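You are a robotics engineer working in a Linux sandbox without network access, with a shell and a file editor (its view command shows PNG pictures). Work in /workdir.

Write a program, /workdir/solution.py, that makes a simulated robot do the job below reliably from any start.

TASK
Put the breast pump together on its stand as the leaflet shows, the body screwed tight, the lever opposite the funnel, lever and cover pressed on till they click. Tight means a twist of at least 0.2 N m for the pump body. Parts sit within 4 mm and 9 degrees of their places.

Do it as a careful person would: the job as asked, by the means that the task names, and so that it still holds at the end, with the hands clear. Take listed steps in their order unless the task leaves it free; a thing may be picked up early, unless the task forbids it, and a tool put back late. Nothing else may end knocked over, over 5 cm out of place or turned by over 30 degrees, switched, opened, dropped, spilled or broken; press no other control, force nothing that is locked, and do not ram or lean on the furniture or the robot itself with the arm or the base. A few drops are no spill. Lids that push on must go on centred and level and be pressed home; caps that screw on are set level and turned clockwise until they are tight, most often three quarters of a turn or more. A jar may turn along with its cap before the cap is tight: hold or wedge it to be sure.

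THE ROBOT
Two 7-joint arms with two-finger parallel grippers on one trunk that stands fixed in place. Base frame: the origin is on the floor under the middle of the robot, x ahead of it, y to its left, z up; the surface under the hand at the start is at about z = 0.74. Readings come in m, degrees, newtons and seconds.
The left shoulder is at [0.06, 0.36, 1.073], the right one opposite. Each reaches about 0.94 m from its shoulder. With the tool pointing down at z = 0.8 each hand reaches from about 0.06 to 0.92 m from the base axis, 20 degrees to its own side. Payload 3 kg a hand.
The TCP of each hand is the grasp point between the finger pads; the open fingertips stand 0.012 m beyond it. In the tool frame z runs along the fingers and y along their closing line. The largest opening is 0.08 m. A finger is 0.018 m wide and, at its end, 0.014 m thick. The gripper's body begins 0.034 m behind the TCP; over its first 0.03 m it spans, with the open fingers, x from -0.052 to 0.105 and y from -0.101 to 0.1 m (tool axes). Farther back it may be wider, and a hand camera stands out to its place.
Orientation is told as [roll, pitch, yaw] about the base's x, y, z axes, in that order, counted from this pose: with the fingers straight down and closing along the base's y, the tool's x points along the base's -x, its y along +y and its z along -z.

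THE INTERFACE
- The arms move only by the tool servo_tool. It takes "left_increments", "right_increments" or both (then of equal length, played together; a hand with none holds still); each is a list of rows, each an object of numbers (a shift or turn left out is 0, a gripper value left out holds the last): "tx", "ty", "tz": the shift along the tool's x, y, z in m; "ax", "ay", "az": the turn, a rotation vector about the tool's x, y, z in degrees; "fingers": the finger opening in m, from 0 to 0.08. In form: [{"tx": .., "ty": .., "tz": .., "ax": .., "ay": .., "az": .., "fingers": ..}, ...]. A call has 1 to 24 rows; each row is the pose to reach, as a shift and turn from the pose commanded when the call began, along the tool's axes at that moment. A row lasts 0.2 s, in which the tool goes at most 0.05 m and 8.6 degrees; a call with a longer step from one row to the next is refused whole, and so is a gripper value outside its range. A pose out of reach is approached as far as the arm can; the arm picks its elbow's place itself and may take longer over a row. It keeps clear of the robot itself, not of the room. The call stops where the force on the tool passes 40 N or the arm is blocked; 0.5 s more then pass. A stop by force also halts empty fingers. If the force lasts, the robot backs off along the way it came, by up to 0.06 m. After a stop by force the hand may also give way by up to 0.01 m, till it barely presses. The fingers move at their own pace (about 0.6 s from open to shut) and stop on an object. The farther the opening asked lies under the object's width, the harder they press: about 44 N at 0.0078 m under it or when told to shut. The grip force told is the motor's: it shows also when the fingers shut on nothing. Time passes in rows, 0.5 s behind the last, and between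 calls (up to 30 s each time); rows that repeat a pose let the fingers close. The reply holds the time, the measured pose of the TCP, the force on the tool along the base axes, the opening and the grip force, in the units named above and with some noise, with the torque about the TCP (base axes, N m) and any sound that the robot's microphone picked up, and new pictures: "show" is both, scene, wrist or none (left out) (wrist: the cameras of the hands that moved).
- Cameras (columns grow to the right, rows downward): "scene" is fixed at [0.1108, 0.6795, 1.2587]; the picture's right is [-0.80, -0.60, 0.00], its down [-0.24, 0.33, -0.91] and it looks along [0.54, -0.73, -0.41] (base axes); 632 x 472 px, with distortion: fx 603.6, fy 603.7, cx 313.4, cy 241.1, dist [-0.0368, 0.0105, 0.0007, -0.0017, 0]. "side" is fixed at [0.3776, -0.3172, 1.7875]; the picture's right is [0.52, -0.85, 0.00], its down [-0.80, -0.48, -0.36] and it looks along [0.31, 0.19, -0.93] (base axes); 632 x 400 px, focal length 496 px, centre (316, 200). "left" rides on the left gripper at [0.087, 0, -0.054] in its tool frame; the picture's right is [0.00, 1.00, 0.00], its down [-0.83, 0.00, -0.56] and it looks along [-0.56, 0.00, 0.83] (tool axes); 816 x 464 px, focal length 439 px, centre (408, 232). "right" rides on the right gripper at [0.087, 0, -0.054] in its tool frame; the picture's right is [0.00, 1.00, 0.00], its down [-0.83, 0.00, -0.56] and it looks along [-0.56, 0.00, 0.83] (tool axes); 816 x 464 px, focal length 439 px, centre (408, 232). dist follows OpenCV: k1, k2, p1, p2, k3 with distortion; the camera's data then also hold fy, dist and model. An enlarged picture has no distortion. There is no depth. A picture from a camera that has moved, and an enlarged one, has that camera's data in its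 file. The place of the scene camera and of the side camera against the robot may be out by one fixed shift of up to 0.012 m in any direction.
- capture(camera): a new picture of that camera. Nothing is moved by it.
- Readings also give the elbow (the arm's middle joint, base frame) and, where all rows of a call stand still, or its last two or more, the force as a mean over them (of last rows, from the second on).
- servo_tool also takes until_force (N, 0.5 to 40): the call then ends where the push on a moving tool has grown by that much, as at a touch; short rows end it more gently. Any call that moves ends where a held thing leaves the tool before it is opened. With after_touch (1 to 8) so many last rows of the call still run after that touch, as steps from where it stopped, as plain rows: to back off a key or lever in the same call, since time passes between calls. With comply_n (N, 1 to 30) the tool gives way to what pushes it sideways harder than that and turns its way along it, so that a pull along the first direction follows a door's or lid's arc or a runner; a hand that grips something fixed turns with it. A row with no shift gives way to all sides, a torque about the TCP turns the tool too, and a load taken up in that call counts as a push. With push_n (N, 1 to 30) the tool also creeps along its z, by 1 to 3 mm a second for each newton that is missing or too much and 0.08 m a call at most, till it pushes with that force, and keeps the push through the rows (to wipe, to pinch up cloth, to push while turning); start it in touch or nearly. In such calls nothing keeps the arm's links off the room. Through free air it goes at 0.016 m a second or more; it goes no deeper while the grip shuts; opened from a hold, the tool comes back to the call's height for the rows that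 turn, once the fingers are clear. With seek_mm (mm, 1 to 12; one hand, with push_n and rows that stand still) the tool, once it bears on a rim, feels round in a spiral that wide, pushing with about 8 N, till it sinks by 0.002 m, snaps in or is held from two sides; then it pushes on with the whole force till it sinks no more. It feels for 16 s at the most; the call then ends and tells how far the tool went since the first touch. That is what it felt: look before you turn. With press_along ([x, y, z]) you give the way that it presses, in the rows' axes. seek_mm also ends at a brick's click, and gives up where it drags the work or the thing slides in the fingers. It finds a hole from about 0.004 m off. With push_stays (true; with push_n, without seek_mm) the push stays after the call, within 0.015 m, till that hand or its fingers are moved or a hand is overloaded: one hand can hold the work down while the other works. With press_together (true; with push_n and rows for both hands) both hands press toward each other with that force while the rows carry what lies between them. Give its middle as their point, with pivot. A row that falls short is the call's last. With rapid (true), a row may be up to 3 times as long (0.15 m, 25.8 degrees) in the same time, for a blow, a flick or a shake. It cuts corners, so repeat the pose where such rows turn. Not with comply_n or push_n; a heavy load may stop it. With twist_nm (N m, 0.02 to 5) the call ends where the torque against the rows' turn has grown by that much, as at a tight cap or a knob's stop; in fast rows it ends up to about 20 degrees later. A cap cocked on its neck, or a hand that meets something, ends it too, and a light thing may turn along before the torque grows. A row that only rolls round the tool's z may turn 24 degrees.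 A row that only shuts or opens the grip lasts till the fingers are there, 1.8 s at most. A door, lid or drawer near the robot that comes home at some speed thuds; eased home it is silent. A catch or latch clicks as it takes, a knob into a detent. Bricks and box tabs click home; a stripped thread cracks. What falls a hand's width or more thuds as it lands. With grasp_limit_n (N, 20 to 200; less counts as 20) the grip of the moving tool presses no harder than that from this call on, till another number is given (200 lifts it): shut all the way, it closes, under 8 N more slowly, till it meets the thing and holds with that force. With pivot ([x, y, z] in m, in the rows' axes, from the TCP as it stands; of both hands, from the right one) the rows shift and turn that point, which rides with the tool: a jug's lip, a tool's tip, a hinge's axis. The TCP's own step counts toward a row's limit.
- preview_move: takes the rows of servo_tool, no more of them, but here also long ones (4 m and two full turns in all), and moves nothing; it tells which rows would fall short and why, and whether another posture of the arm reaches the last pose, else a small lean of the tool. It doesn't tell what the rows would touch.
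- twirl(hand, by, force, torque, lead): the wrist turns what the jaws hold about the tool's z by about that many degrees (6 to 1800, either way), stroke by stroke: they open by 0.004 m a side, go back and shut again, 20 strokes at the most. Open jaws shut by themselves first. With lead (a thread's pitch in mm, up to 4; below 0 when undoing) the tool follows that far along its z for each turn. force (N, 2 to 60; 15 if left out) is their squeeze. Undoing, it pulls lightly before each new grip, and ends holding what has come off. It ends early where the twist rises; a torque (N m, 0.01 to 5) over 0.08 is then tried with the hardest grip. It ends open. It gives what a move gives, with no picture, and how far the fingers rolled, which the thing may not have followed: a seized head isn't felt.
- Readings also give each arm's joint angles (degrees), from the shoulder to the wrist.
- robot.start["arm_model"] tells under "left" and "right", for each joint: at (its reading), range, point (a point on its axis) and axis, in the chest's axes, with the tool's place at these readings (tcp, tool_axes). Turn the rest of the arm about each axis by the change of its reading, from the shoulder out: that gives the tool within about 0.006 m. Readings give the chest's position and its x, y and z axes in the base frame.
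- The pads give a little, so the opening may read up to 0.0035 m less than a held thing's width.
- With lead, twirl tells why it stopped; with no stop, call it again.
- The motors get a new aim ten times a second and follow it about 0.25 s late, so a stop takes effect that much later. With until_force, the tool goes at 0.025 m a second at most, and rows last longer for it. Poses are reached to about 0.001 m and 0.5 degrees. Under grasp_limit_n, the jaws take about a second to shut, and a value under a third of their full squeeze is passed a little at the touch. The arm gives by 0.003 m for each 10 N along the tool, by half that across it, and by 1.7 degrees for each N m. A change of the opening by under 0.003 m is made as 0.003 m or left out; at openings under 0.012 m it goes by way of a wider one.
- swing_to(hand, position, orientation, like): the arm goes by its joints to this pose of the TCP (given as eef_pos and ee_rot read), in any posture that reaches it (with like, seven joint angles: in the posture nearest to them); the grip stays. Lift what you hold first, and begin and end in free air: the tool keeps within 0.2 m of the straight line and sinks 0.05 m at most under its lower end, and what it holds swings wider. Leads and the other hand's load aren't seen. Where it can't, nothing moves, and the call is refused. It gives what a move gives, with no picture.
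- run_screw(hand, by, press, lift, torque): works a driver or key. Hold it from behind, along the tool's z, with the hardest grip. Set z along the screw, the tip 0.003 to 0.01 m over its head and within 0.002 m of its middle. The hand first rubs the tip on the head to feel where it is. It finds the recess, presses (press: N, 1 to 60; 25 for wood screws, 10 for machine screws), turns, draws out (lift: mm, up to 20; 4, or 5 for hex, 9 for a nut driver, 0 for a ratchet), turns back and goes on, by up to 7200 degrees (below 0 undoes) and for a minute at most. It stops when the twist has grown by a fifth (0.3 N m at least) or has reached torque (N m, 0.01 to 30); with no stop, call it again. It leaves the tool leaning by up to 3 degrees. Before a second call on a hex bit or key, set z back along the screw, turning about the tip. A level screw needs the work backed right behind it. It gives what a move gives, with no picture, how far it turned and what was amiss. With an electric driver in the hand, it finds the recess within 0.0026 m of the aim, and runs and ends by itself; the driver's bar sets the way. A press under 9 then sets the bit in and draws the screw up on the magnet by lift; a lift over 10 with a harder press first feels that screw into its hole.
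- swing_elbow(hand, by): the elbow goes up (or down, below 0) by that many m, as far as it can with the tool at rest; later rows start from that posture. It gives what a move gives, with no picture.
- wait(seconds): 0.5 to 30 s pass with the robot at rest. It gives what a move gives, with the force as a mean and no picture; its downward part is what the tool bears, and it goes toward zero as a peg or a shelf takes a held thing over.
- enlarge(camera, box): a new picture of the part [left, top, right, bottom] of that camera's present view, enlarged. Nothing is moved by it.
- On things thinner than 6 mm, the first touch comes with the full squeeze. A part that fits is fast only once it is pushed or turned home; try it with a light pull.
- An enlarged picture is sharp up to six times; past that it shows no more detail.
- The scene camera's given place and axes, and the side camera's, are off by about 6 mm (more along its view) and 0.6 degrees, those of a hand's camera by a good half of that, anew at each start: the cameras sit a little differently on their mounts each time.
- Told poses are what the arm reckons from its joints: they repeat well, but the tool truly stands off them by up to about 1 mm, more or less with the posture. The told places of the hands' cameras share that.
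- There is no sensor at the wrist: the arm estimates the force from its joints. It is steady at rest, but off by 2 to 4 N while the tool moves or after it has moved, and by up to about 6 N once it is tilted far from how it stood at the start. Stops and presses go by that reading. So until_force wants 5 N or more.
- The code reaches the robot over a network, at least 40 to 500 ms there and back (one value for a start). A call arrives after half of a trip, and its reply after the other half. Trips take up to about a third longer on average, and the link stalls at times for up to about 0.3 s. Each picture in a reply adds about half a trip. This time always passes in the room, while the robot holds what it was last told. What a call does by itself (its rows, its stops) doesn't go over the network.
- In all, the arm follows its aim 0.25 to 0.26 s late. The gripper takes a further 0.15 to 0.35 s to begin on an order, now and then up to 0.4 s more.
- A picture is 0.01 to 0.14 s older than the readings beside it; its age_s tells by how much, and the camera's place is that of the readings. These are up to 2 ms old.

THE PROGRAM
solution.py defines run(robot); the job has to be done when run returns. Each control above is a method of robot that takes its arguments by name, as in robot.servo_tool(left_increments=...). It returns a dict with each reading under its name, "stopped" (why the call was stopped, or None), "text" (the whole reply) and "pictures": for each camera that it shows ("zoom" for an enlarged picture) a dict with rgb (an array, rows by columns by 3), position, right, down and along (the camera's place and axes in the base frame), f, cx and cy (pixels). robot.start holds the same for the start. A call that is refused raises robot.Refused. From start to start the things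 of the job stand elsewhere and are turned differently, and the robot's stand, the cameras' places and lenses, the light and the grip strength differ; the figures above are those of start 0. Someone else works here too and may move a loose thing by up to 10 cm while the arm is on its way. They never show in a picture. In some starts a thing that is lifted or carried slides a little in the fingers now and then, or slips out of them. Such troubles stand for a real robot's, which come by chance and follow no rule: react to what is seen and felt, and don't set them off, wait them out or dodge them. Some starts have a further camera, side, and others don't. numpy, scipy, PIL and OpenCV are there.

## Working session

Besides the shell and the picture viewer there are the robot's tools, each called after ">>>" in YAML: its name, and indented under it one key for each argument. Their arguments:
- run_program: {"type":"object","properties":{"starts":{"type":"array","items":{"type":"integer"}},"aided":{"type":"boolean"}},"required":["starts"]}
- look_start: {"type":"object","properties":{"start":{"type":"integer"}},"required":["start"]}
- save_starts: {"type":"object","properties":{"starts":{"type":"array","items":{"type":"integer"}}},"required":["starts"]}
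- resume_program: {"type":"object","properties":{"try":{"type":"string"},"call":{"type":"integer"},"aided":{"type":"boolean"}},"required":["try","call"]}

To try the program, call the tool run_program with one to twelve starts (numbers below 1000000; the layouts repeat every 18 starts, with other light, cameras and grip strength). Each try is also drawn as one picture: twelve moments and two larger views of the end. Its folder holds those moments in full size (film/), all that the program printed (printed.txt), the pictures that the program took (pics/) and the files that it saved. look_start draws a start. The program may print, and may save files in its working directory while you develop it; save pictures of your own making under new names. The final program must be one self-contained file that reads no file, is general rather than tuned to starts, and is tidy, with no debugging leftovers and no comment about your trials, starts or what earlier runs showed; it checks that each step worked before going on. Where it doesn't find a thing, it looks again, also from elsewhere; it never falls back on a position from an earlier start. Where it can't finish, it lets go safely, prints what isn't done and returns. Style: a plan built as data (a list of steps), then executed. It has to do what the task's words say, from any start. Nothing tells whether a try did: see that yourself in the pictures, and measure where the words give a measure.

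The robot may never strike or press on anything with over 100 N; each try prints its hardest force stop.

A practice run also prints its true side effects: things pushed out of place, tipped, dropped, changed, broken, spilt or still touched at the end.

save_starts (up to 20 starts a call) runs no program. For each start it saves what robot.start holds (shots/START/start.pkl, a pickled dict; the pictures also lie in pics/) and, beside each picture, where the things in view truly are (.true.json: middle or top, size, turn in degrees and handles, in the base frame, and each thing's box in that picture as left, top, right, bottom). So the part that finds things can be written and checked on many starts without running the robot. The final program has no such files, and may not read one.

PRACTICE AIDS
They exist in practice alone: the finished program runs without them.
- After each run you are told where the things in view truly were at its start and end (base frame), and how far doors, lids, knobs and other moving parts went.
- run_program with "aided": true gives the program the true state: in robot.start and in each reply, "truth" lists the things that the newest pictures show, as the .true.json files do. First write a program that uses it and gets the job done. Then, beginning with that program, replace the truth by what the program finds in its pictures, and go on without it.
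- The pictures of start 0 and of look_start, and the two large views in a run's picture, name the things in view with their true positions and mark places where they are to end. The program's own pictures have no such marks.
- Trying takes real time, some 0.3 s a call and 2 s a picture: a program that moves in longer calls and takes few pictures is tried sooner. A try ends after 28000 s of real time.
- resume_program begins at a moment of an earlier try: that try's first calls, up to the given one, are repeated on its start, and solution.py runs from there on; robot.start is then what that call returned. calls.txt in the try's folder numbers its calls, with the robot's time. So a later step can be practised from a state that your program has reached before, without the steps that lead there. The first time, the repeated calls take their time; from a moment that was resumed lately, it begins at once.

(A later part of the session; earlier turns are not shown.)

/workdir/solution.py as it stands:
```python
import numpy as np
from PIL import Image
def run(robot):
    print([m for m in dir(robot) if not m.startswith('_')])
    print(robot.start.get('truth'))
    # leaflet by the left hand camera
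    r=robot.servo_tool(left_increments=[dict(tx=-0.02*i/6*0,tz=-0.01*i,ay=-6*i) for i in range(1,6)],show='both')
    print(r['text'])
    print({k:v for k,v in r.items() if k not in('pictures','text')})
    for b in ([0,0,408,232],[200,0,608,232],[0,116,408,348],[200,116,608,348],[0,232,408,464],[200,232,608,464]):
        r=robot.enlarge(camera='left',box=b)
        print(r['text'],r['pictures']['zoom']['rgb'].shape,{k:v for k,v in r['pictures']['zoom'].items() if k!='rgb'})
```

>>> run_program:
  starts: [0]
  aided: true

```text
start 0: the program ran to its end; ended at 3 s after 7 calls; force stops 0; side effects: none; picture: runs/002_start0/film.png
truly, at the start (base frame, m): pump stand middle [0.569, -0.15, 0.763], turned 167.0 degrees; collecting bottle middle [0.724, 0.051, 0.787], turned 54.0 degrees; pump valve middle [0.85, -0.231, 0.752], turned 178.0 degrees; pump diaphragm middle [0.608, -0.032, 0.752], turned 180.0 degrees; pump stem middle [0.672, -0.267, 0.763], turned -177.0 degrees; pump funnel middle [0.781, 0.315, 0.769], turned -69.0 degrees; funnel cushion middle [0.728, 0.203, 0.762], turned 60.0 degrees; pump body middle [0.748, -0.177, 0.76], turned -119.0 degrees; pump lever middle [0.849, -0.37, 0.761], turned -96.0 degrees; funnel cover middle [0.508, 0.128, 0.752], turned -120.0 degrees; funnel block middle [0.61, 0.175, 0.751], turned -90.0 degrees; lever post middle [0.69, -0.37, 0.787], turned -90.0 degrees; leaflet middle [0.962, 0.033, 0.873], turned -90.0 degrees
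truly, at the end (base frame, m): pump stand middle [0.569, -0.15, 0.763], turned 167.0 degrees; collecting bottle middle [0.724, 0.051, 0.787], turned 54.0 degrees; pump valve middle [0.85, -0.231, 0.752], turned 178.0 degrees; pump diaphragm middle [0.608, -0.032, 0.752], turned 180.0 degrees; pump stem middle [0.672, -0.267, 0.763], turned -177.0 degrees; pump funnel middle [0.781, 0.315, 0.769], turned -69.0 degrees; funnel cushion middle [0.728, 0.203, 0.762], turned 60.0 degrees; pump body middle [0.748, -0.177, 0.76], turned -119.0 degrees; pump lever middle [0.849, -0.37, 0.761], turned -96.0 degrees; funnel cover middle [0.508, 0.128, 0.752], turned -120.0 degrees; lever post middle [0.69, -0.37, 0.787], turned -90.0 degrees; funnel block middle [0.61, 0.175, 0.751], turned -90.0 degrees
0, 'tilt': 0, 'foot_top_z': [0.74, 0.784]}, {'name': 'pump body', 'centre': [0.748, -0.177, 0.76], 'size': [0.086, 0.05, 0.08], 'yaw': -119.0, 'tilt': 89, 'foot_top_z': [0.725, 0.795]}, {'name': 'pump lever', 'centre': [0.849, -0.37, 0.761], 'size': [0.092, 0.051, 0.096], 'yaw': -96.0, 'tilt': 93, 'foot_top_z': [0.719, 0.803]}, {'name': 'funnel cover', 'centre': [0.508, 0.128, 0.752], 'size': [0.062, 0.062, 0.024], 'yaw': -120.0, 'tilt': 0, 'foot_top_z': [0.74, 0.764]}, {'name': 'lever post', 'centre': [0.69, -0.37, 0.787], 'size': [0.076, 0.068, 0.094], 'yaw': -90.0, 'tilt': 0, 'foot_top_z': [0.74, 0.834]}, {'name': 'funnel block', 'centre': [0.61, 0.175, 0.751], 'size': [0.18, 0.056, 0.022], 'yaw': -90.0, 'tilt': 0, 'foot_top_z': [0.74, 0.762]}]}
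2.00 times; it has an f, cx and cy of its own (464, 816, 3) {'position': array([0.4813, 0.1371, 1.077 ]), 'right': array([0.0033, 1.    , 0.0038]), 'down': array([ 0.4342, -0.0048,  0.9008]), 'along': array([ 0.9008, -0.0013, -0.4342]), 'f': 877.3, 'cx': 816.0, 'cy': 464.0, 'age_s': 0.05}
2.00 times; it has an f, cx and cy of its own (464, 816, 3) {'position': array([0.4814, 0.1371, 1.0769]), 'right': array([0.0034, 1.    , 0.0038]), 'down': array([ 0.4347, -0.0049,  0.9006]), 'along': array([ 0.9006, -0.0013, -0.4347]), 'f': 877.3, 'cx': 416.0, 'cy': 464.0, 'age_s': 0.024}
2.00 times; it has an f, cx and cy of its own (464, 816, 3) {'position': array([0.4814, 0.137 , 1.0769]), 'right': array([0.0034, 1.    , 0.0038]), 'down': array([ 0.4348, -0.0049,  0.9005]), 'along': array([ 0.9005, -0.0014, -0.4348]), 'f': 877.3, 'cx': 816.0, 'cy': 232.0, 'age_s': 0.031}
2.00 times; it has an f, cx and cy of its own (464, 816, 3) {'position': array([0.4814, 0.137 , 1.0769]), 'right': array([0.0034, 1.    , 0.0039]), 'down': array([ 0.435 , -0.0049,  0.9004]), 'along': array([ 0.9005, -0.0014, -0.435 ]), 'f': 877.3, 'cx': 416.0, 'cy': 232.0, 'age_s': 0.028}
2.00 times; it has an f, cx and cy of its own (464, 816, 3) {'position': array([0.4814, 0.137 , 1.0769]), 'right': array([0.0034, 1.    , 0.0038]), 'down': array([ 0.4351, -0.0049,  0.9004]), 'along': array([ 0.9004, -0.0014, -0.4351]), 'f': 877.3, 'cx': 816.0, 'cy': 0.0, 'age_s': 0.022}
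2.00 times; it has an f, cx and cy of its own (464, 816, 3) {'position': array([0.4814, 0.137 , 1.0769]), 'right': array([0.0034, 1.    , 0.0038]), 'down': array([ 0.4351, -0.0049,  0.9004]), 'along': array([ 0.9004, -0.0014, -0.4351]), 'f': 877.3, 'cx': 416.0, 'cy': 0.0, 'age_s': 0.049}
```

```bash
cd /workdir; ls -R runs/002_start0 | head -70; cut -c1-1500 runs/002_start0/printed.txt | head -50; cat runs/002_start0/calls.txt
```

```text
runs/002_start0:
calls.txt
film
film.png
pics
printed.txt
solution.py

runs/002_start0/film:
00_0s.png
01_0s.png
02_0s.png
03_2s.png
04_2s.png
05_2s.png
06_2s.png
07_2s.png
08_2s.png
09_3s.png
10_3s.png
11_3s.png

runs/002_start0/pics:
000_left.json
000_left.png
000_right.json
000_right.png
000_scene.json
000_scene.png
000_side.json
000_side.png
001_left.json
001_left.png
001_scene.json
001_scene.png
002_zoom.json
002_zoom.png
003_zoom.json
003_zoom.png
004_zoom.json
004_zoom.png
005_zoom.json
005_zoom.png
006_zoom.json
006_zoom.png
007_zoom.json
007_zoom.png
['Refused', 'start']
[{'name': 'pump stand', 'centre': [0.569, -0.15, 0.763], 'size': [0.116, 0.116, 0.046], 'yaw': 167.0, 'tilt': 0, 'foot_top_z': [0.74, 0.786]}, {'name': 'collecting bottle', 'centre': [0.724, 0.051, 0.787], 'size': [0.053, 0.053, 0.094], 'yaw': 54.0, 'tilt': 0, 'foot_top_z': [0.74, 0.834]}, {'name': 'pump valve', 'centre': [0.85, -0.231, 0.752], 'size': [0.036, 0.036, 0.024], 'yaw': 178.0, 'tilt': 0, 'foot_top_z': [0.74, 0.764]}, {'name': 'pump diaphragm', 'centre': [0.608, -0.032, 0.752], 'size': [0.043, 0.043, 0.024], 'yaw': 180.0, 'tilt': 0, 'foot_top_z': [0.74, 0.764]}, {'name': 'pump stem', 'centre': [0.672, -0.267, 0.763], 'size': [0.027, 0.027, 0.046], 'yaw': -177.0, 'tilt': 0, 'foot_top_z': [0.74, 0.786]}, {'name': 'pump funnel', 'centre': [0.781, 0.315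, 0.769], 'size': [0.06, 0.06, 0.059], 'yaw': -69.0, 'tilt': 0, 'foot_top_z': [0.74, 0.799]}, {'name': 'funnel cushion', 'centre': [0.728, 0.203, 0.762], 'size': [0.049, 0.049, 0.044], 'yaw': 60.0, 'tilt': 0, 'foot_top_z': [0.74, 0.784]}, {'name': 'pump body', 'centre': [0.748, -0.177, 0.76], 'size': [0.086, 0.05, 0.08], 'yaw': -119.0, 'tilt': 89, 'foot_top_z': [0.725, 0.795]}, {'name': 'pump lever', 'centre': [0.849, -0.37, 0.761], 'size': [0.092, 0.051, 0.096], 'yaw': -96.0, 'tilt': 93, 'foot_top_z': [0.719, 0.803]}, {'name': 'funnel cover', 'centre': [0.508, 0.128, 0.752], 'size': [0.062, 0.062, 0.024], 'yaw': -120.0, 'tilt': 0, 'foot_top_z': [0.74, 0.764]}, {'name': 'funnel block', 'centre': [0.61, 0.175, 0.751], 'si
clock: 1.6
left_eef_pos: [0.5827, 0.1374, 1.0733]
left_ee_rot: [0.3, -30.0, -0.2]
left_contact_force: [0.9, 0.1, -1.5]
left_ft_torque: [-0.21, -0.09, -0.12]
left_grip_width: 0.0799
left_grasp_force: 0.0
left_joint angles: [17.3, -6.4, 6.4, 134.9, -26.0, 26.0, 44.5]
left_elbow: [0.102, 0.3371, 1.396]
right_eef_pos: [0.5242, -0.3542, 1.0083]
right_ee_rot: [0.0, 0.0, 0.0]
right_contact_force: [-0.8, -0.7, -0.6]
right_ft_torque: [0.13, -0.15, -0.04]
right_grip_width: 0.0799
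right_grasp_force: 0.1
right_joint angles: [0.2, -9.6, 0.5, 139.5, 0.1, 50.1, 0.6]
right_elbow: [0.0891, -0.3589, 1.398]
left joints allow a turn about the tool's z of: [250.0, -70.0]
chest position: [-0.0001, 0.0001, 1.0729]
chest axes: [[1.0, 0.0, 0.0], [0.0, 1.0, -0.0001], [0.0, 0.0001, 1.0]]
{'stopped': None, 'clock': 1.6, 'left_eef_pos': [0.5827, 0.1374, 1.0733], 'left_ee_rot': [0.3, -30.0, -0.2], 'left_contact_force': [0.9, 0.1, -1.5], 'left_ft_torque': [-0.21, -0.09, -0.12], 'left_grip_width': 0.0799, 'left_grasp_force': 0.0, 'left_joint angles': [17.3, -6.4, 6.4, 134.9, -26.0, 26.0, 44.5], 'left_elbow': [0.102, 0.3371, 1.396], 'right_eef_pos': [0.5242, -0.3542, 1.0083], 'right_ee_rot': [0.0, 0.0, 0.0], 'right_contact_force': [-0.8, -0.7, -0.6], 'right_ft_torque': [0.13, -0.15, -0.04], 'right_grip_width': 0.0799, 'right_grasp_force': 0.1, 'right_joint angles': [0.2, -9.6, 0.5, 139.5, 0.1, 50.1, 0.6], 'right_elbow': [0.0891, -0.3589, 1.398], "left joints allow a turn about the tool's z of": [250.0, -70.0], 'chest position': [-0.0001, 0.0001, 1.0729], 'chest axes': [[1.0, 0.0, 0.0], [0.0, 1.0, -0.0001], [0.0, 0.0001, 1.0]], 'truth': [{'name': 'pump stand', 'centre': [0.569, -0.15, 0.763], 'size': [0.116, 0.116, 0.046], 'yaw': 167.0, 'tilt': 0, 'foot_top_z': [0.74, 0.786]}, {'name': 'collecting bottle', 'centre': [0.724, 0.051, 0.787], 'size': [0.053, 0.053, 0.094], 'yaw': 54.0, 'tilt': 0, 'foot_top_z': [0.74, 0.834]}, {'name': 'pump valve', 'centre': [0.85, -0.231, 0.752], 'size': [0.036, 0.036, 0.024], 'yaw': 178.0, 'tilt': 0, 'foot_top_z': [0.74, 0.764]}, {'name': 'pump diaphragm', 'centre': [0.608, -0.032, 0.752], 'size': [0.043, 0.043, 0.024], 'yaw': 180.0, 'tilt': 0, 'foot_top_z': [0.74, 0.764]}, {'name': 'pump stem', 'centre': [0.672, -0.267, 0.763], 'size
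2.00 times; it has an f, cx and cy of its own (464, 816, 3) {'position': array([0.4813, 0.1371, 1.077 ]), 'right': array([0.0033, 1.    , 0.0038]), 'down': array([ 0.4342, -0.0048,  0.9008]), 'along': array([ 0.9008, -0.0013, -0.4342]), 'f': 877.3, 'cx': 816.0, 'cy': 464.0, 'age_s': 0.05}
2.00 times; it has an f, cx and cy of its own (464, 816, 3) {'position': array([0.4814, 0.1371, 1.0769]), 'right': array([0.0034, 1.    , 0.0038]), 'down': array([ 0.4347, -0.0049,  0.9006]), 'along': array([ 0.9006, -0.0013, -0.4347]), 'f': 877.3, 'cx': 416.0, 'cy': 464.0, 'age_s': 0.024}
2.00 times; it has an f, cx and cy of its own (464, 816, 3) {'position': array([0.4814, 0.137 , 1.0769]), 'right': array([0.0034, 1.    , 0.0038]), 'down': array([ 0.4348, -0.0049,  0.9005]), 'along': array([ 0.9005, -0.0014, -0.4348]), 'f': 877.3, 'cx': 816.0, 'cy': 232.0, 'age_s': 0.031}
2.00 times; it has an f, cx and cy of its own (464, 816, 3) {'position': array([0.4814, 0.137 , 1.0769]), 'right': array([0.0034, 1.    , 0.0039]), 'down': array([ 0.435 , -0.0049,  0.9004]), 'along': array([ 0.9005, -0.0014, -0.435 ]), 'f': 877.3, 'cx': 416.0, 'cy': 232.0, 'age_s': 0.028}
2.00 times; it has an f, cx and cy of its own (464, 816, 3) {'position': array([0.4814, 0.137 , 1.0769]), 'right': array([0.0034, 1.    , 0.0038]), 'down': array([ 0.4351, -0.0049,  0.9004]), 'along': array([ 0.9004, -0.0014, -0.4351]), 'f': 877.3, 'cx': 816.0, 'cy': 0.0, 'age_s': 0.022}
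2.00 times; it has an f, cx and cy of its own (464, 816, 3) {'position': array([0.4814, 0.137 , 1.0769]), 'right': array([0.0034, 1.    , 0.0038]), 'down': array([ 0.4351, -0.0049,  0.9004]), 'along': array([ 0.9004, -0.0014, -0.4351]), 'f': 877.3, 'cx': 416.0, 'cy': 0.0, 'age_s': 0.049}
1 1.6 s servo_tool
2 1.8 s enlarge
3 1.9 s enlarge
4 2.1 s enlarge
5 2.2 s enlarge
6 2.4 s enlarge
7 2.5 s enlarge
```

View /workdir/runs/002_start0/film.png

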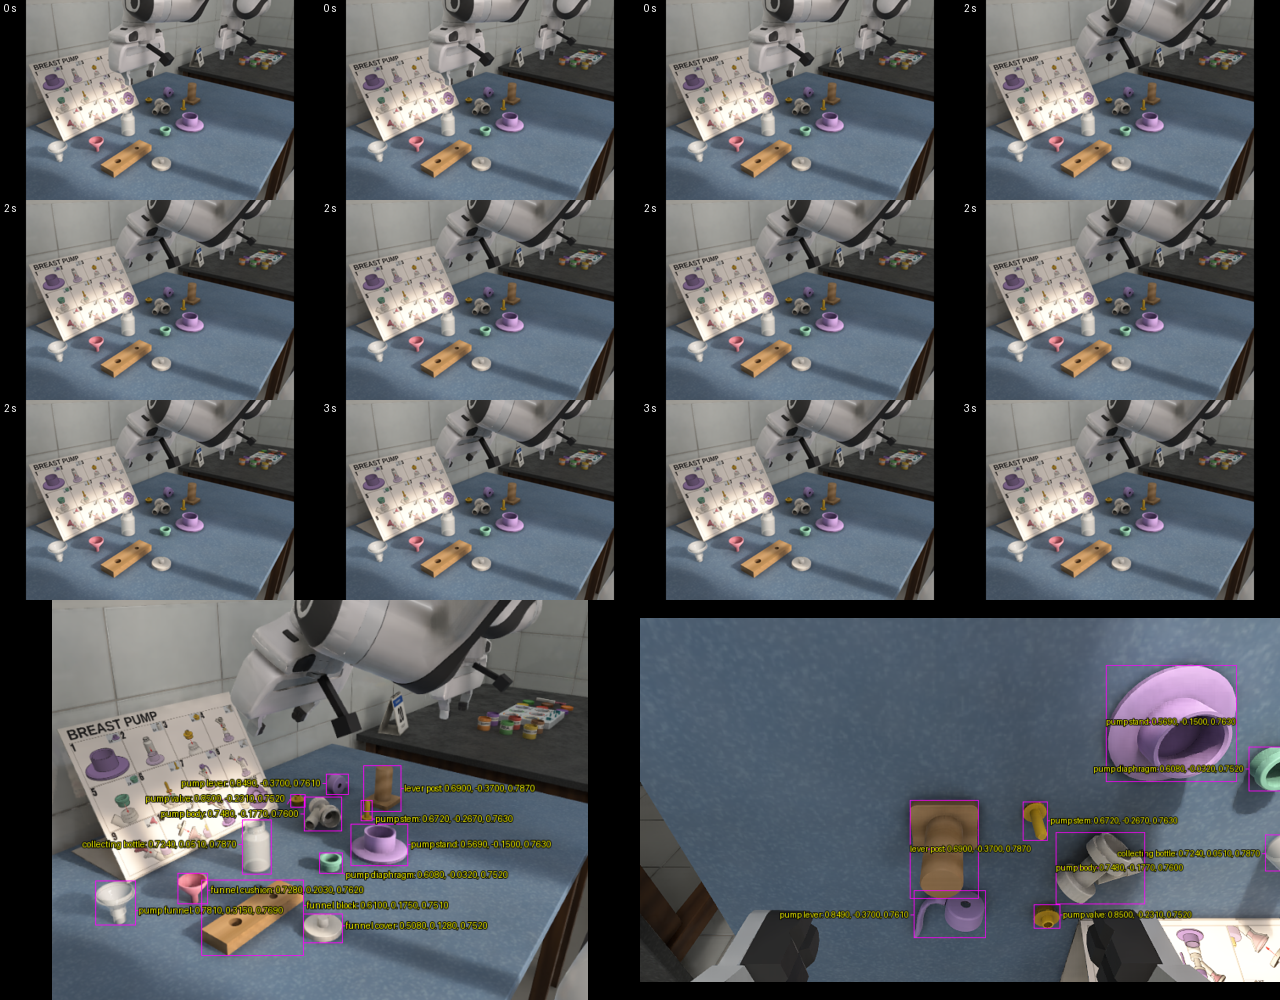

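```bash
cd /workdir; python3 -c "
from PIL import Image
d='runs/002_start0/pics/'
a=Image.open(d+'001_left.png').rotate(180); b=Image.open(d+'004_zoom.png').rotate(180);c=Image.open(d+'005_zoom.png').rotate(180)
M=Image.new('RGB',(816,464*2)); M.paste(a,(0,0));M.paste(c,(0,464));M.save('tmp/a.png')"
```

```text
(no output)
```

View /workdir/tmp/a.png

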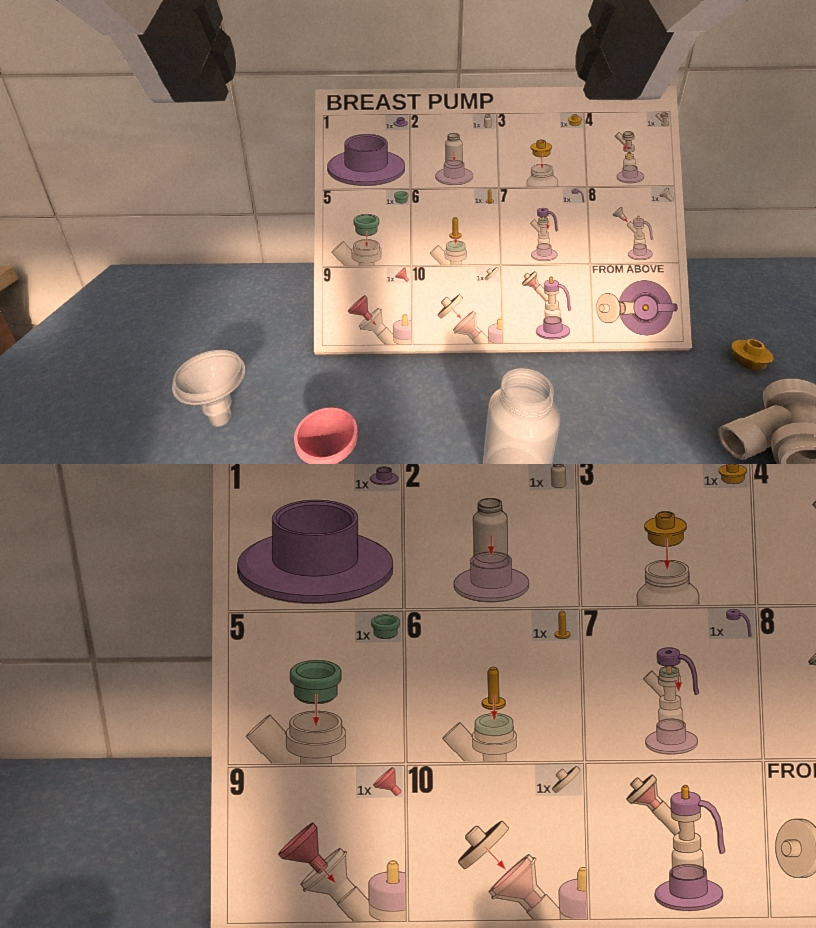

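```bash
cd /workdir; mkdir -p dev; cat > dev/base0.py <<'E'
import numpy as np, pickle
from scipy.spatial.transform import Rotation as Rot
R0=np.diag([-1.,1,-1])
def rpy(r): return Rot.from_euler('xyz',r,degrees=True).as_matrix()@R0
def to_rpy(R): return Rot.from_matrix(R@R0.T).as_euler('xyz',degrees=True)
def proj(c,P):
    d=np.asarray(P,float)-c['position']; z=d@c['along']
    return np.stack([c['cx']+c['f']*(d@c['right'])/z,c['cy']+c['f']*(d@c['down'])/z],-1)
class B:
    def __init__(s,robot):
        s.r=robot; s.last=robot.start; s.cams=dict(robot.start['pictures']); s.truth={t['name']:t for t in robot.start.get('truth',[])}
    def upd(s,r):
        if 'left_eef_pos' in r: s.last=r
        for k,v in r.get('pictures',{}).items(): s.cams[k]=v
        for t in r.get('truth',[]) or []: s.truth[t['name']]=t
        return r
    def pose(s,h): return np.array(s.last[h+'_eef_pos']),rpy(s.last[h+'_ee_rot'])
    def move(s,h,p,R,show='none',fingers=None,**kw):
        for it in range(4):
            p0,Ra=s.pose(h)
            d=Ra.T@(np.array(p)-p0); a=Rot.from_matrix(Ra.T@R).as_rotvec(degrees=True)
            n=max(1,int(np.ceil(max(np.linalg.norm(d)/.04,np.linalg.norm(a)/8))))
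            rows=[dict(zip(('tx','ty','tz','ax','ay','az'),map(float,np.r_[d,a]*i/n))) for i in range(1,min(n,24)+1)]
            if fingers is not None:
                for r in rows: r['fingers']=fingers
            r=s.upd(s.r.servo_tool(**{h+'_increments':rows},show=show if n<=24 else 'none',**kw))
            if r['stopped']: print('stopped',r['stopped']); break
            if n<=24: break
        return r
    def zoom(s,cam,P,size):
        c=s.cams[cam]; H,W=c['rgb'].shape[:2]
        u=proj(c,P); z=(np.array(P)-c['position'])@c['along']
        h=max(size*c['f']/z,H/6); w=h*W/H
        l=np.clip(u[0]-w/2,0,W-w);t=np.clip(u[1]-h/2,0,H-h)
        return s.upd(s.r.enlarge(camera=cam,box=[int(l),int(t),int(l+w),int(t+h)]))['pictures']['zoom']
E
cat dev/base0.py > solution.py; cat >> solution.py <<'E'
def run(robot):
    b=B(robot)
    for n,t in list(b.truth.items()):
        if n!='leaflet': b.zoom('scene',t['centre'],0.08)
    if abs(b.truth['pump stand']['centre'][0]-.569)<.002:
        r=robot.servo_tool(left_increments=[dict(tz=-0.01*i,ay=-6*i) for i in range(1,6)],show='wrist')
        for x,y in [(630,150),(543,226),(632,226),(365,305),(455,305),(545,305),(635,305)]:
            x,y=816-x,464-y
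            robot.enlarge(camera='left',box=[x-74,y-42,x+74,y+42])
E
```

```text
(no output)
```

>>> run_program:
  starts: [0,6,10]
  aided: true

```text
start 0: the program ran to its end; ended at 4 s after 20 calls; force stops 0; side effects: none; picture: runs/003_start0/film.png
truly, at the start (base frame, m): pump stand middle [0.569, -0.15, 0.763], turned 167.0 degrees; collecting bottle middle [0.724, 0.051, 0.787], turned 54.0 degrees; pump valve middle [0.85, -0.231, 0.752], turned 178.0 degrees; pump diaphragm middle [0.608, -0.032, 0.752], turned 180.0 degrees; pump stem middle [0.672, -0.267, 0.763], turned -177.0 degrees; pump funnel middle [0.781, 0.315, 0.769], turned -69.0 degrees; funnel cushion middle [0.728, 0.203, 0.762], turned 60.0 degrees; pump body middle [0.748, -0.177, 0.76], turned -119.0 degrees; pump lever middle [0.849, -0.37, 0.761], turned -96.0 degrees; funnel cover middle [0.508, 0.128, 0.752], turned -120.0 degrees; funnel block middle [0.61, 0.175, 0.751], turned -90.0 degrees; lever post middle [0.69, -0.37, 0.787], turned -90.0 degrees; leaflet middle [0.962, 0.033, 0.873], turned -90.0 degrees
truly, at the end (base frame, m): pump stand middle [0.569, -0.15, 0.763], turned 167.0 degrees; collecting bottle middle [0.724, 0.051, 0.787], turned 54.0 degrees; pump valve middle [0.85, -0.231, 0.752], turned 178.0 degrees; pump diaphragm middle [0.608, -0.032, 0.752], turned 180.0 degrees; pump stem middle [0.672, -0.267, 0.763], turned -177.0 degrees; pump funnel middle [0.781, 0.315, 0.769], turned -69.0 degrees; funnel cushion middle [0.728, 0.203, 0.762], turned 60.0 degrees; pump body middle [0.748, -0.177, 0.76], turned -119.0 degrees; pump lever middle [0.849, -0.37, 0.761], turned -96.0 degrees; funnel cover middle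 [0.508, 0.128, 0.752], turned -120.0 degrees; lever post middle [0.69, -0.37, 0.787], turned -90.0 degrees; funnel block middle [0.61, 0.175, 0.751], turned -90.0 degrees

start 6: the program ran to its end; ended at 2 s after 12 calls; force stops 0; side effects: none; picture: runs/003_start6/film.png
truly, at the start (base frame, m): pump stand middle [0.729, 0.176, 0.763], turned 59.0 degrees; collecting bottle middle [0.546, 0.054, 0.787], turned -53.0 degrees; pump valve middle [0.552, 0.175, 0.752], turned 171.0 degrees; pump diaphragm middle [0.666, 0.055, 0.752], turned 10.0 degrees; pump stem middle [0.771, 0.004, 0.763], turned -156.0 degrees; pump funnel middle [0.653, 0.539, 0.769], turned 141.0 degrees; funnel cushion middle [0.547, 0.243, 0.762], turned -174.0 degrees; pump body middle [0.709, 0.32, 0.78], turned -76.0 degrees; pump lever middle [0.723, -0.178, 0.76], turned 54.0 degrees; funnel cover middle [0.711, 0.433, 0.752], turned -4.0 degrees; lever post middle [0.67, -0.232, 0.787], turned -63.0 degrees; funnel block middle [0.61, 0.375, 0.751], turned -90.0 degrees
truly, at the end (base frame, m): pump stand middle [0.729, 0.176, 0.763], turned 59.0 degrees; collecting bottle middle [0.546, 0.054, 0.787], turned -53.0 degrees; pump valve middle [0.552, 0.175, 0.752], turned 171.0 degrees; pump diaphragm middle [0.666, 0.055, 0.752], turned 10.0 degrees; pump stem middle [0.771, 0.004, 0.763], turned -156.0 degrees; pump funnel middle [0.653, 0.539, 0.769], turned 141.0 degrees; funnel cushion middle [0.547, 0.243, 0.762], turned -174.0 degrees; pump body middle [0.709, 0.32, 0.78], turned -76.0 degrees; pump lever middle [0.723, -0.178, 0.76], turned 54.0 degrees; funnel cover middle [0.711, 0.433, 0.752], turned -4.0 degrees; lever post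 middle [0.67, -0.232, 0.787], turned -63.0 degrees; funnel block middle [0.61, 0.375, 0.751], turned -90.0 degrees

start 10: the program ran to its end; ended at 4 s after 12 calls; force stops 0; side effects: none; picture: runs/003_start10/film.png
truly, at the start (base frame, m): pump stand middle [0.601, 0.091, 0.763], turned -91.0 degrees; collecting bottle middle [0.5, -0.166, 0.787], turned -172.0 degrees; pump valve middle [0.516, -0.043, 0.752], turned 58.0 degrees; pump diaphragm middle [0.615, -0.066, 0.752], turned -117.0 degrees; pump stem middle [0.638, -0.225, 0.763], turned 29.0 degrees; pump funnel middle [0.751, 0.355, 0.769], turned 90.0 degrees; funnel cushion middle [0.762, 0.271, 0.762], turned -154.0 degrees; pump body middle [0.764, 0.087, 0.76], turned -154.0 degrees; pump lever middle [0.721, -0.213, 0.76], turned -167.0 degrees; funnel cover middle [0.417, 0.173, 0.752], turned 3.0 degrees; funnel block middle [0.61, 0.275, 0.751], turned -90.0 degrees; lever post middle [0.747, -0.283, 0.787], turned -61.0 degrees
truly, at the end (base frame, m): pump stand middle [0.601, 0.091, 0.763], turned -91.0 degrees; collecting bottle middle [0.5, -0.166, 0.787], turned -172.0 degrees; pump valve middle [0.516, -0.043, 0.752], turned 58.0 degrees; pump diaphragm middle [0.615, -0.066, 0.752], turned -117.0 degrees; pump stem middle [0.638, -0.225, 0.763], turned 29.0 degrees; pump funnel middle [0.751, 0.355, 0.769], turned 90.0 degrees; funnel cushion middle [0.762, 0.271, 0.762], turned -154.0 degrees; pump body middle [0.764, 0.087, 0.76], turned -154.0 degrees; pump lever middle [0.721, -0.213, 0.76], turned -167.0 degrees; funnel cover middle [0.417, 0.173, 0.752], turned 3.0 degrees; funnel block middle [0.61, 0.275, 0.751], turned -90.0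 degrees; lever post middle [0.747, -0.283, 0.787], turned -61.0 degrees
```

```bash
cd /workdir; cat > dev/mont.py <<'E'
import sys
from PIL import Image, ImageDraw
def mont(files,out,cols=3,scale=1.0,rot=False,crop=None,label=True):
    ims=[]
    for f in files:
        m=Image.open(f).convert('RGB') if isinstance(f,str) else Image.fromarray(f)
        if crop:
            w,h=m.size; m=m.crop(((w-crop)//2,0,(w+crop)//2,h))
        if rot: m=m.rotate(180)
        if scale!=1: m=m.resize((int(m.width*scale),int(m.height*scale)),Image.LANCZOS)
        if label and isinstance(f,str): ImageDraw.Draw(m).text((2,2),'/'.join(f.split('/')[-3::2]),fill=(255,255,0))
        ims.append(m)
    w=max(m.width for m in ims);h=max(m.height for m in ims)
    M=Image.new('RGB',(w*min(cols,len(ims)),h*((len(ims)+cols-1)//cols)))
    for i,m in enumerate(ims): M.paste(m,(i%cols*w,i//cols*h))
    M.save(out)
if __name__=='__main__':
    mont(sys.argv[4:],sys.argv[1],int(sys.argv[2]),float(sys.argv[3]))
E
python3 -c "
import sys;sys.path.insert(0,'dev')
from mont import mont
mont([f'runs/003_start0/pics/{i:03d}_zoom.png' for i in range(14,21)],'tmp/a.png',4,.85,True,540)
mont([f'runs/003_start10/pics/{i:03d}_zoom.png' for i in range(1,13)],'tmp/b.png',4,.9,False,480)
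"
```

```text
(no output)
```

View /workdir/tmp/a.png

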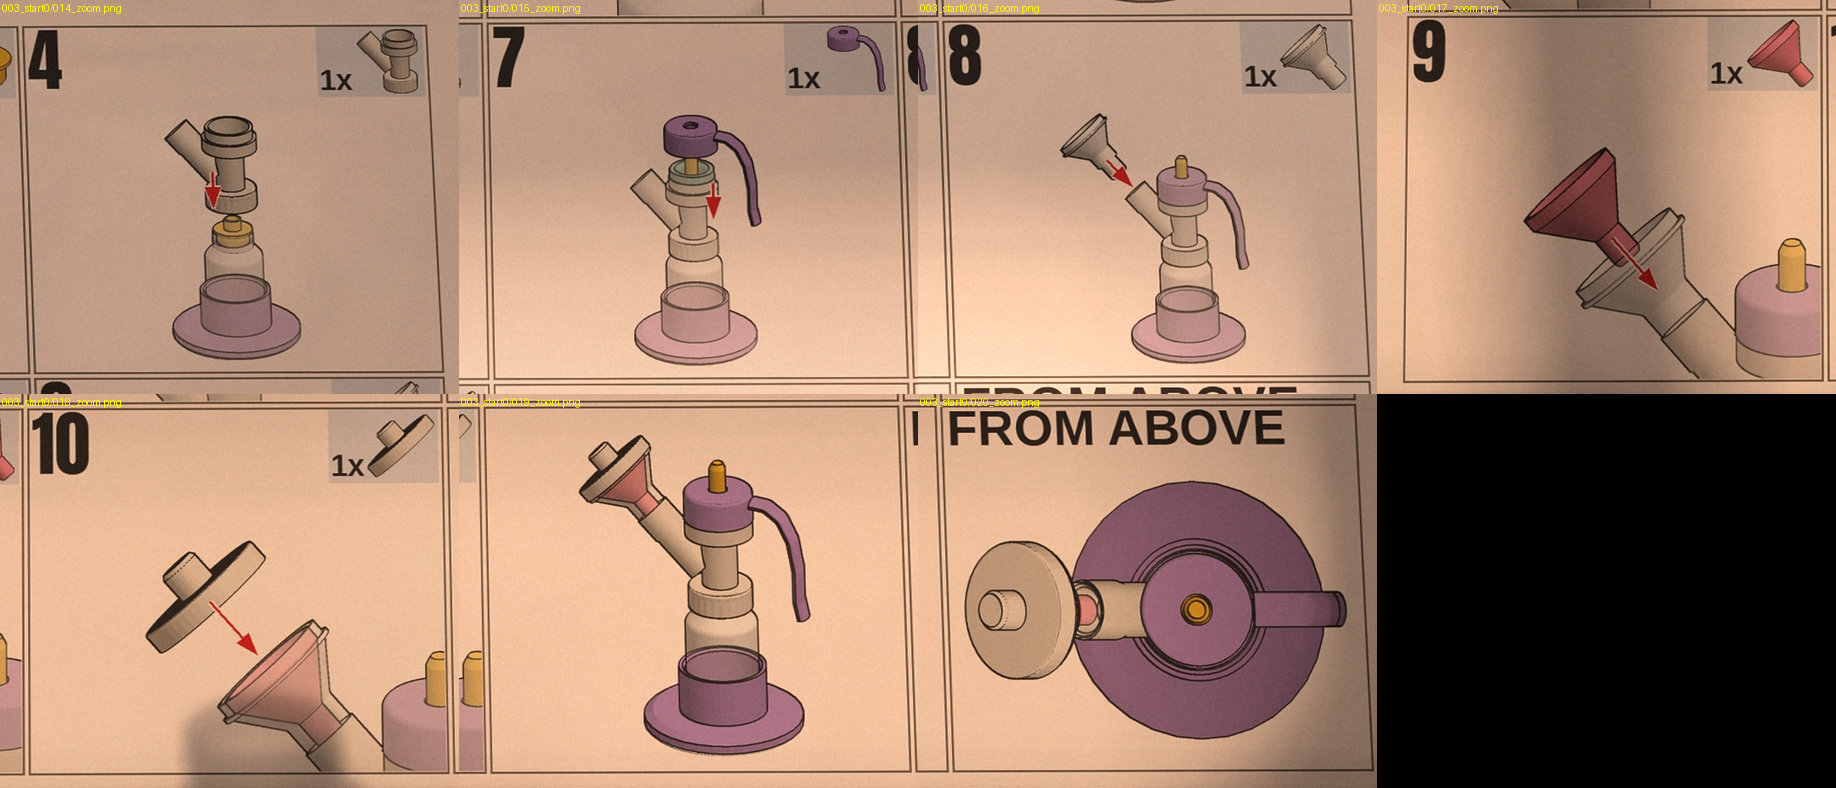

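View /workdir/tmp/b.png

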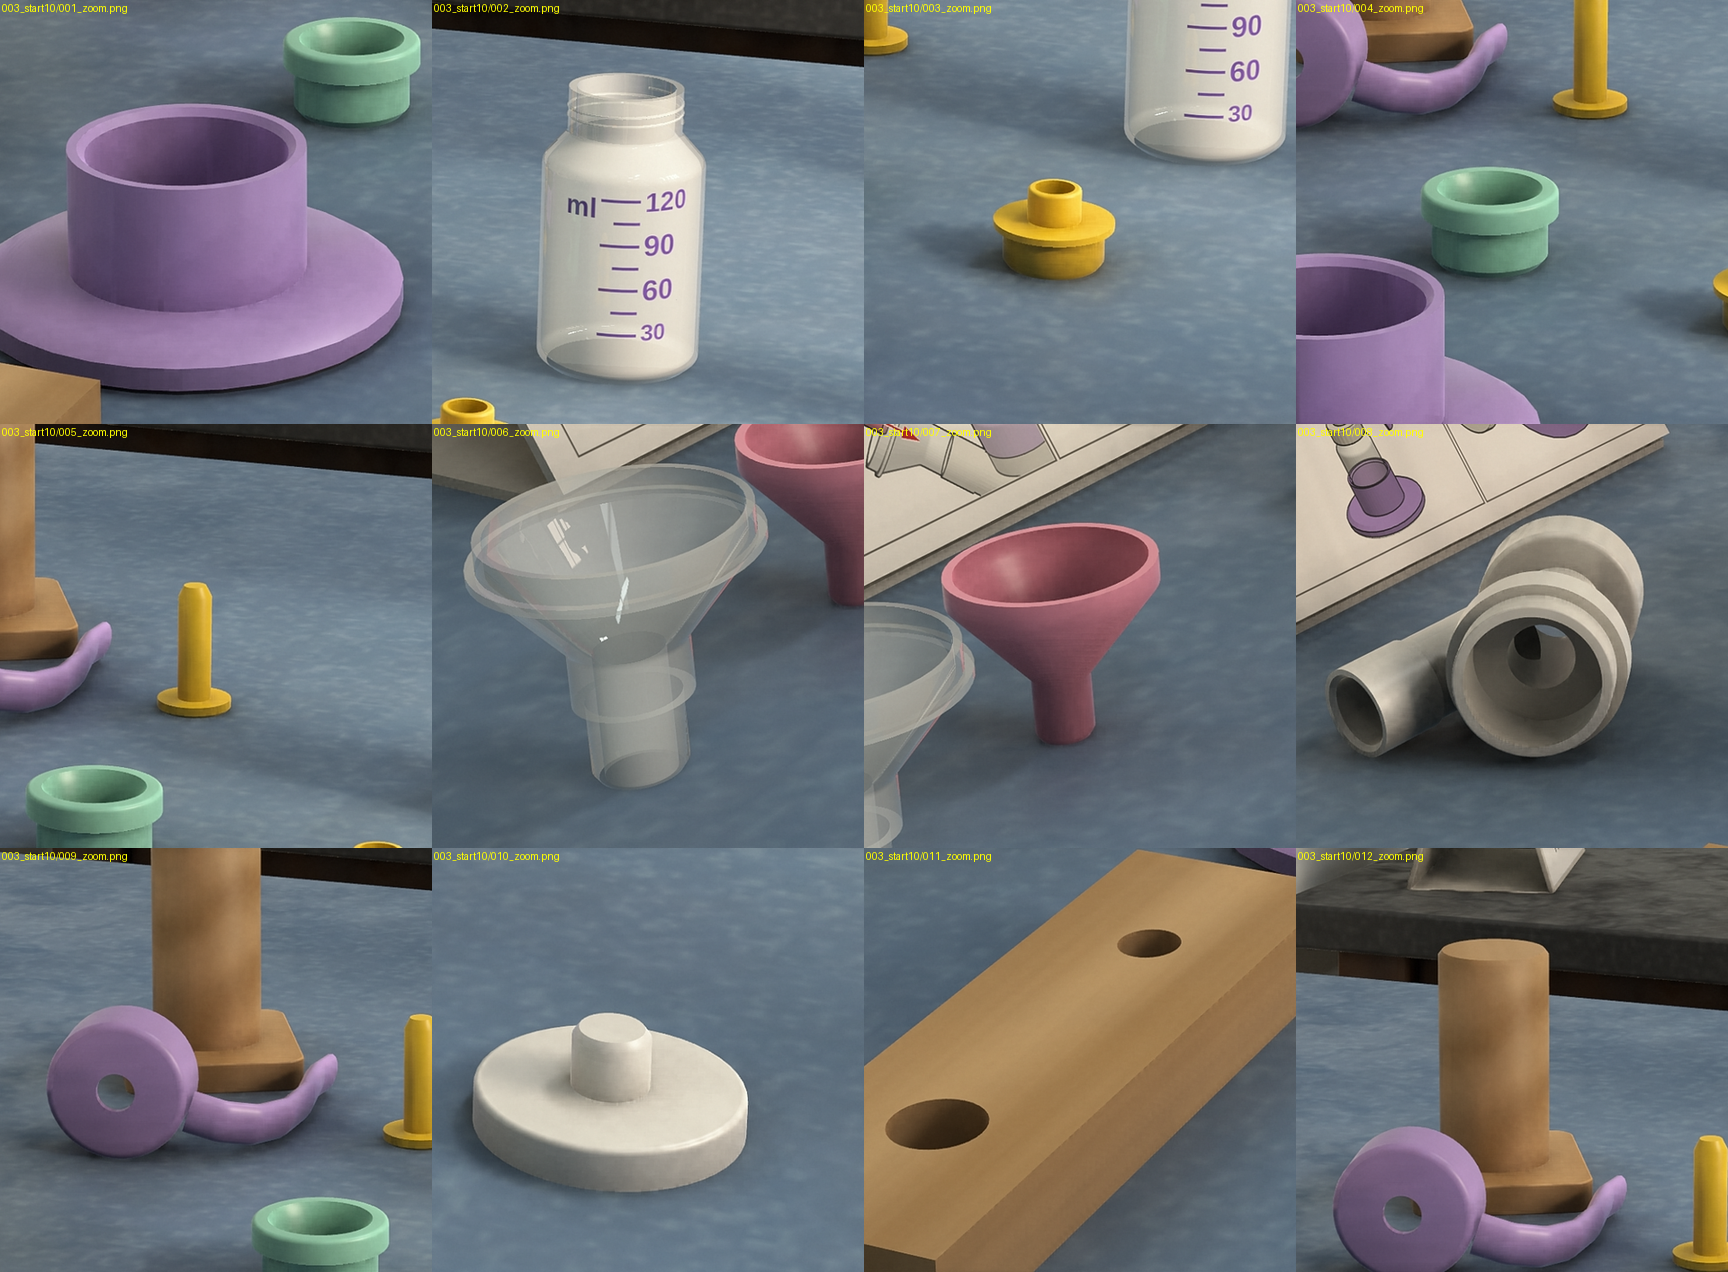

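```bash
cd /workdir; cat > dev/rect.py <<'E'
import json,glob,sys,numpy as np,cv2
from mont import mont
def load(p):
    c=json.load(open(p+'.json'))
    for k in('position','right','down','along'): c[k]=np.array(c[k])
    c['rgb']=cv2.imread(p+'.png')[:,:,::-1].copy(); return c
def truth(i):
    T={}
    for f in glob.glob(f'/workdir/shots/{i}/pics/*.true.json'):
        for t in json.load(open(f))['things']: T[t['name']]=t
    return T
def proj(c,P):
    d=np.asarray(P,float)-c['position']; z=d@c['along']
    return np.stack([c['cx']+c['f']*(d@c['right'])/z,c['cy']+c['f']*(d@c['down'])/z],-1)
def rect(c,p,w,z0,z1,s,u=None,v=(0,0,1)):
    if u is None:
        d=p-c['position']; u=np.array([d[1],-d[0],0]);u/=np.linalg.norm(u)
    X,Z=np.meshgrid(np.arange(-w*s,w*s)/s,np.arange(z1*s,z0*s,-1)/s)
    uv=proj(c,p+X[...,None]*u/1000+Z[...,None]*np.array(v)/1000).astype(np.float32)
    m=cv2.remap(c['rgb'],uv[...,0],uv[...,1],cv2.INTER_CUBIC); g=m.copy()
    for x in range(-w//5*5,w,5):
        cv2.line(g,(int((x+w)*s),0),(int((x+w)*s),9999),(0,0,0),1)
        if x%10==0: cv2.putText(m,str(x),(int((x+w)*s)+1,12),0,.4,(255,255,0));cv2.putText(g,str(x),(int((x+w)*s)+1,12),0,.4,(255,255,0))
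    for z in range(z0//5*5,z1,5):
        cv2.line(g,(0,int((z1-z)*s)),(9999,int((z1-z)*s)),(0,0,0),1)
        if z%10==0: cv2.putText(m,str(z),(0,int((z1-z)*s)-1),0,.4,(255,255,0));cv2.putText(g,str(z),(0,int((z1-z)*s)-1),0,.4,(255,255,0))
    return cv2.addWeighted(m,.7,g,.3,0)
if __name__=='__main__':
    T=truth(10)
    names=['pump stand','collecting bottle','pump valve','pump diaphragm','pump stem','pump funnel','funnel cushion','pump body','pump lever','funnel cover','funnel block','lever post']
    out=[]
    for i,n in enumerate(names):
        if n in('pump body','pump lever','funnel block'): continue
        c=load(f'runs/003_start10/pics/{i+1:03d}_zoom'); p=np.array(T[n]['centre']);p[2]=.74
        w=70 if i in(0,1,11) else 40
        out.append(rect(c,p,w,-w*2//7+ (0 if i!=9 else -10),2*w-w*2//7,280/w))
    mont(out,'tmp/a.png',3)
E
python3 dev/rect.py; python3 dev/mont.py tmp/b.png 2 1 runs/003_start6/pics/00[89]_zoom.png runs/003_start0/pics/00[89]_zoom.png
```

```text
(no output)
```

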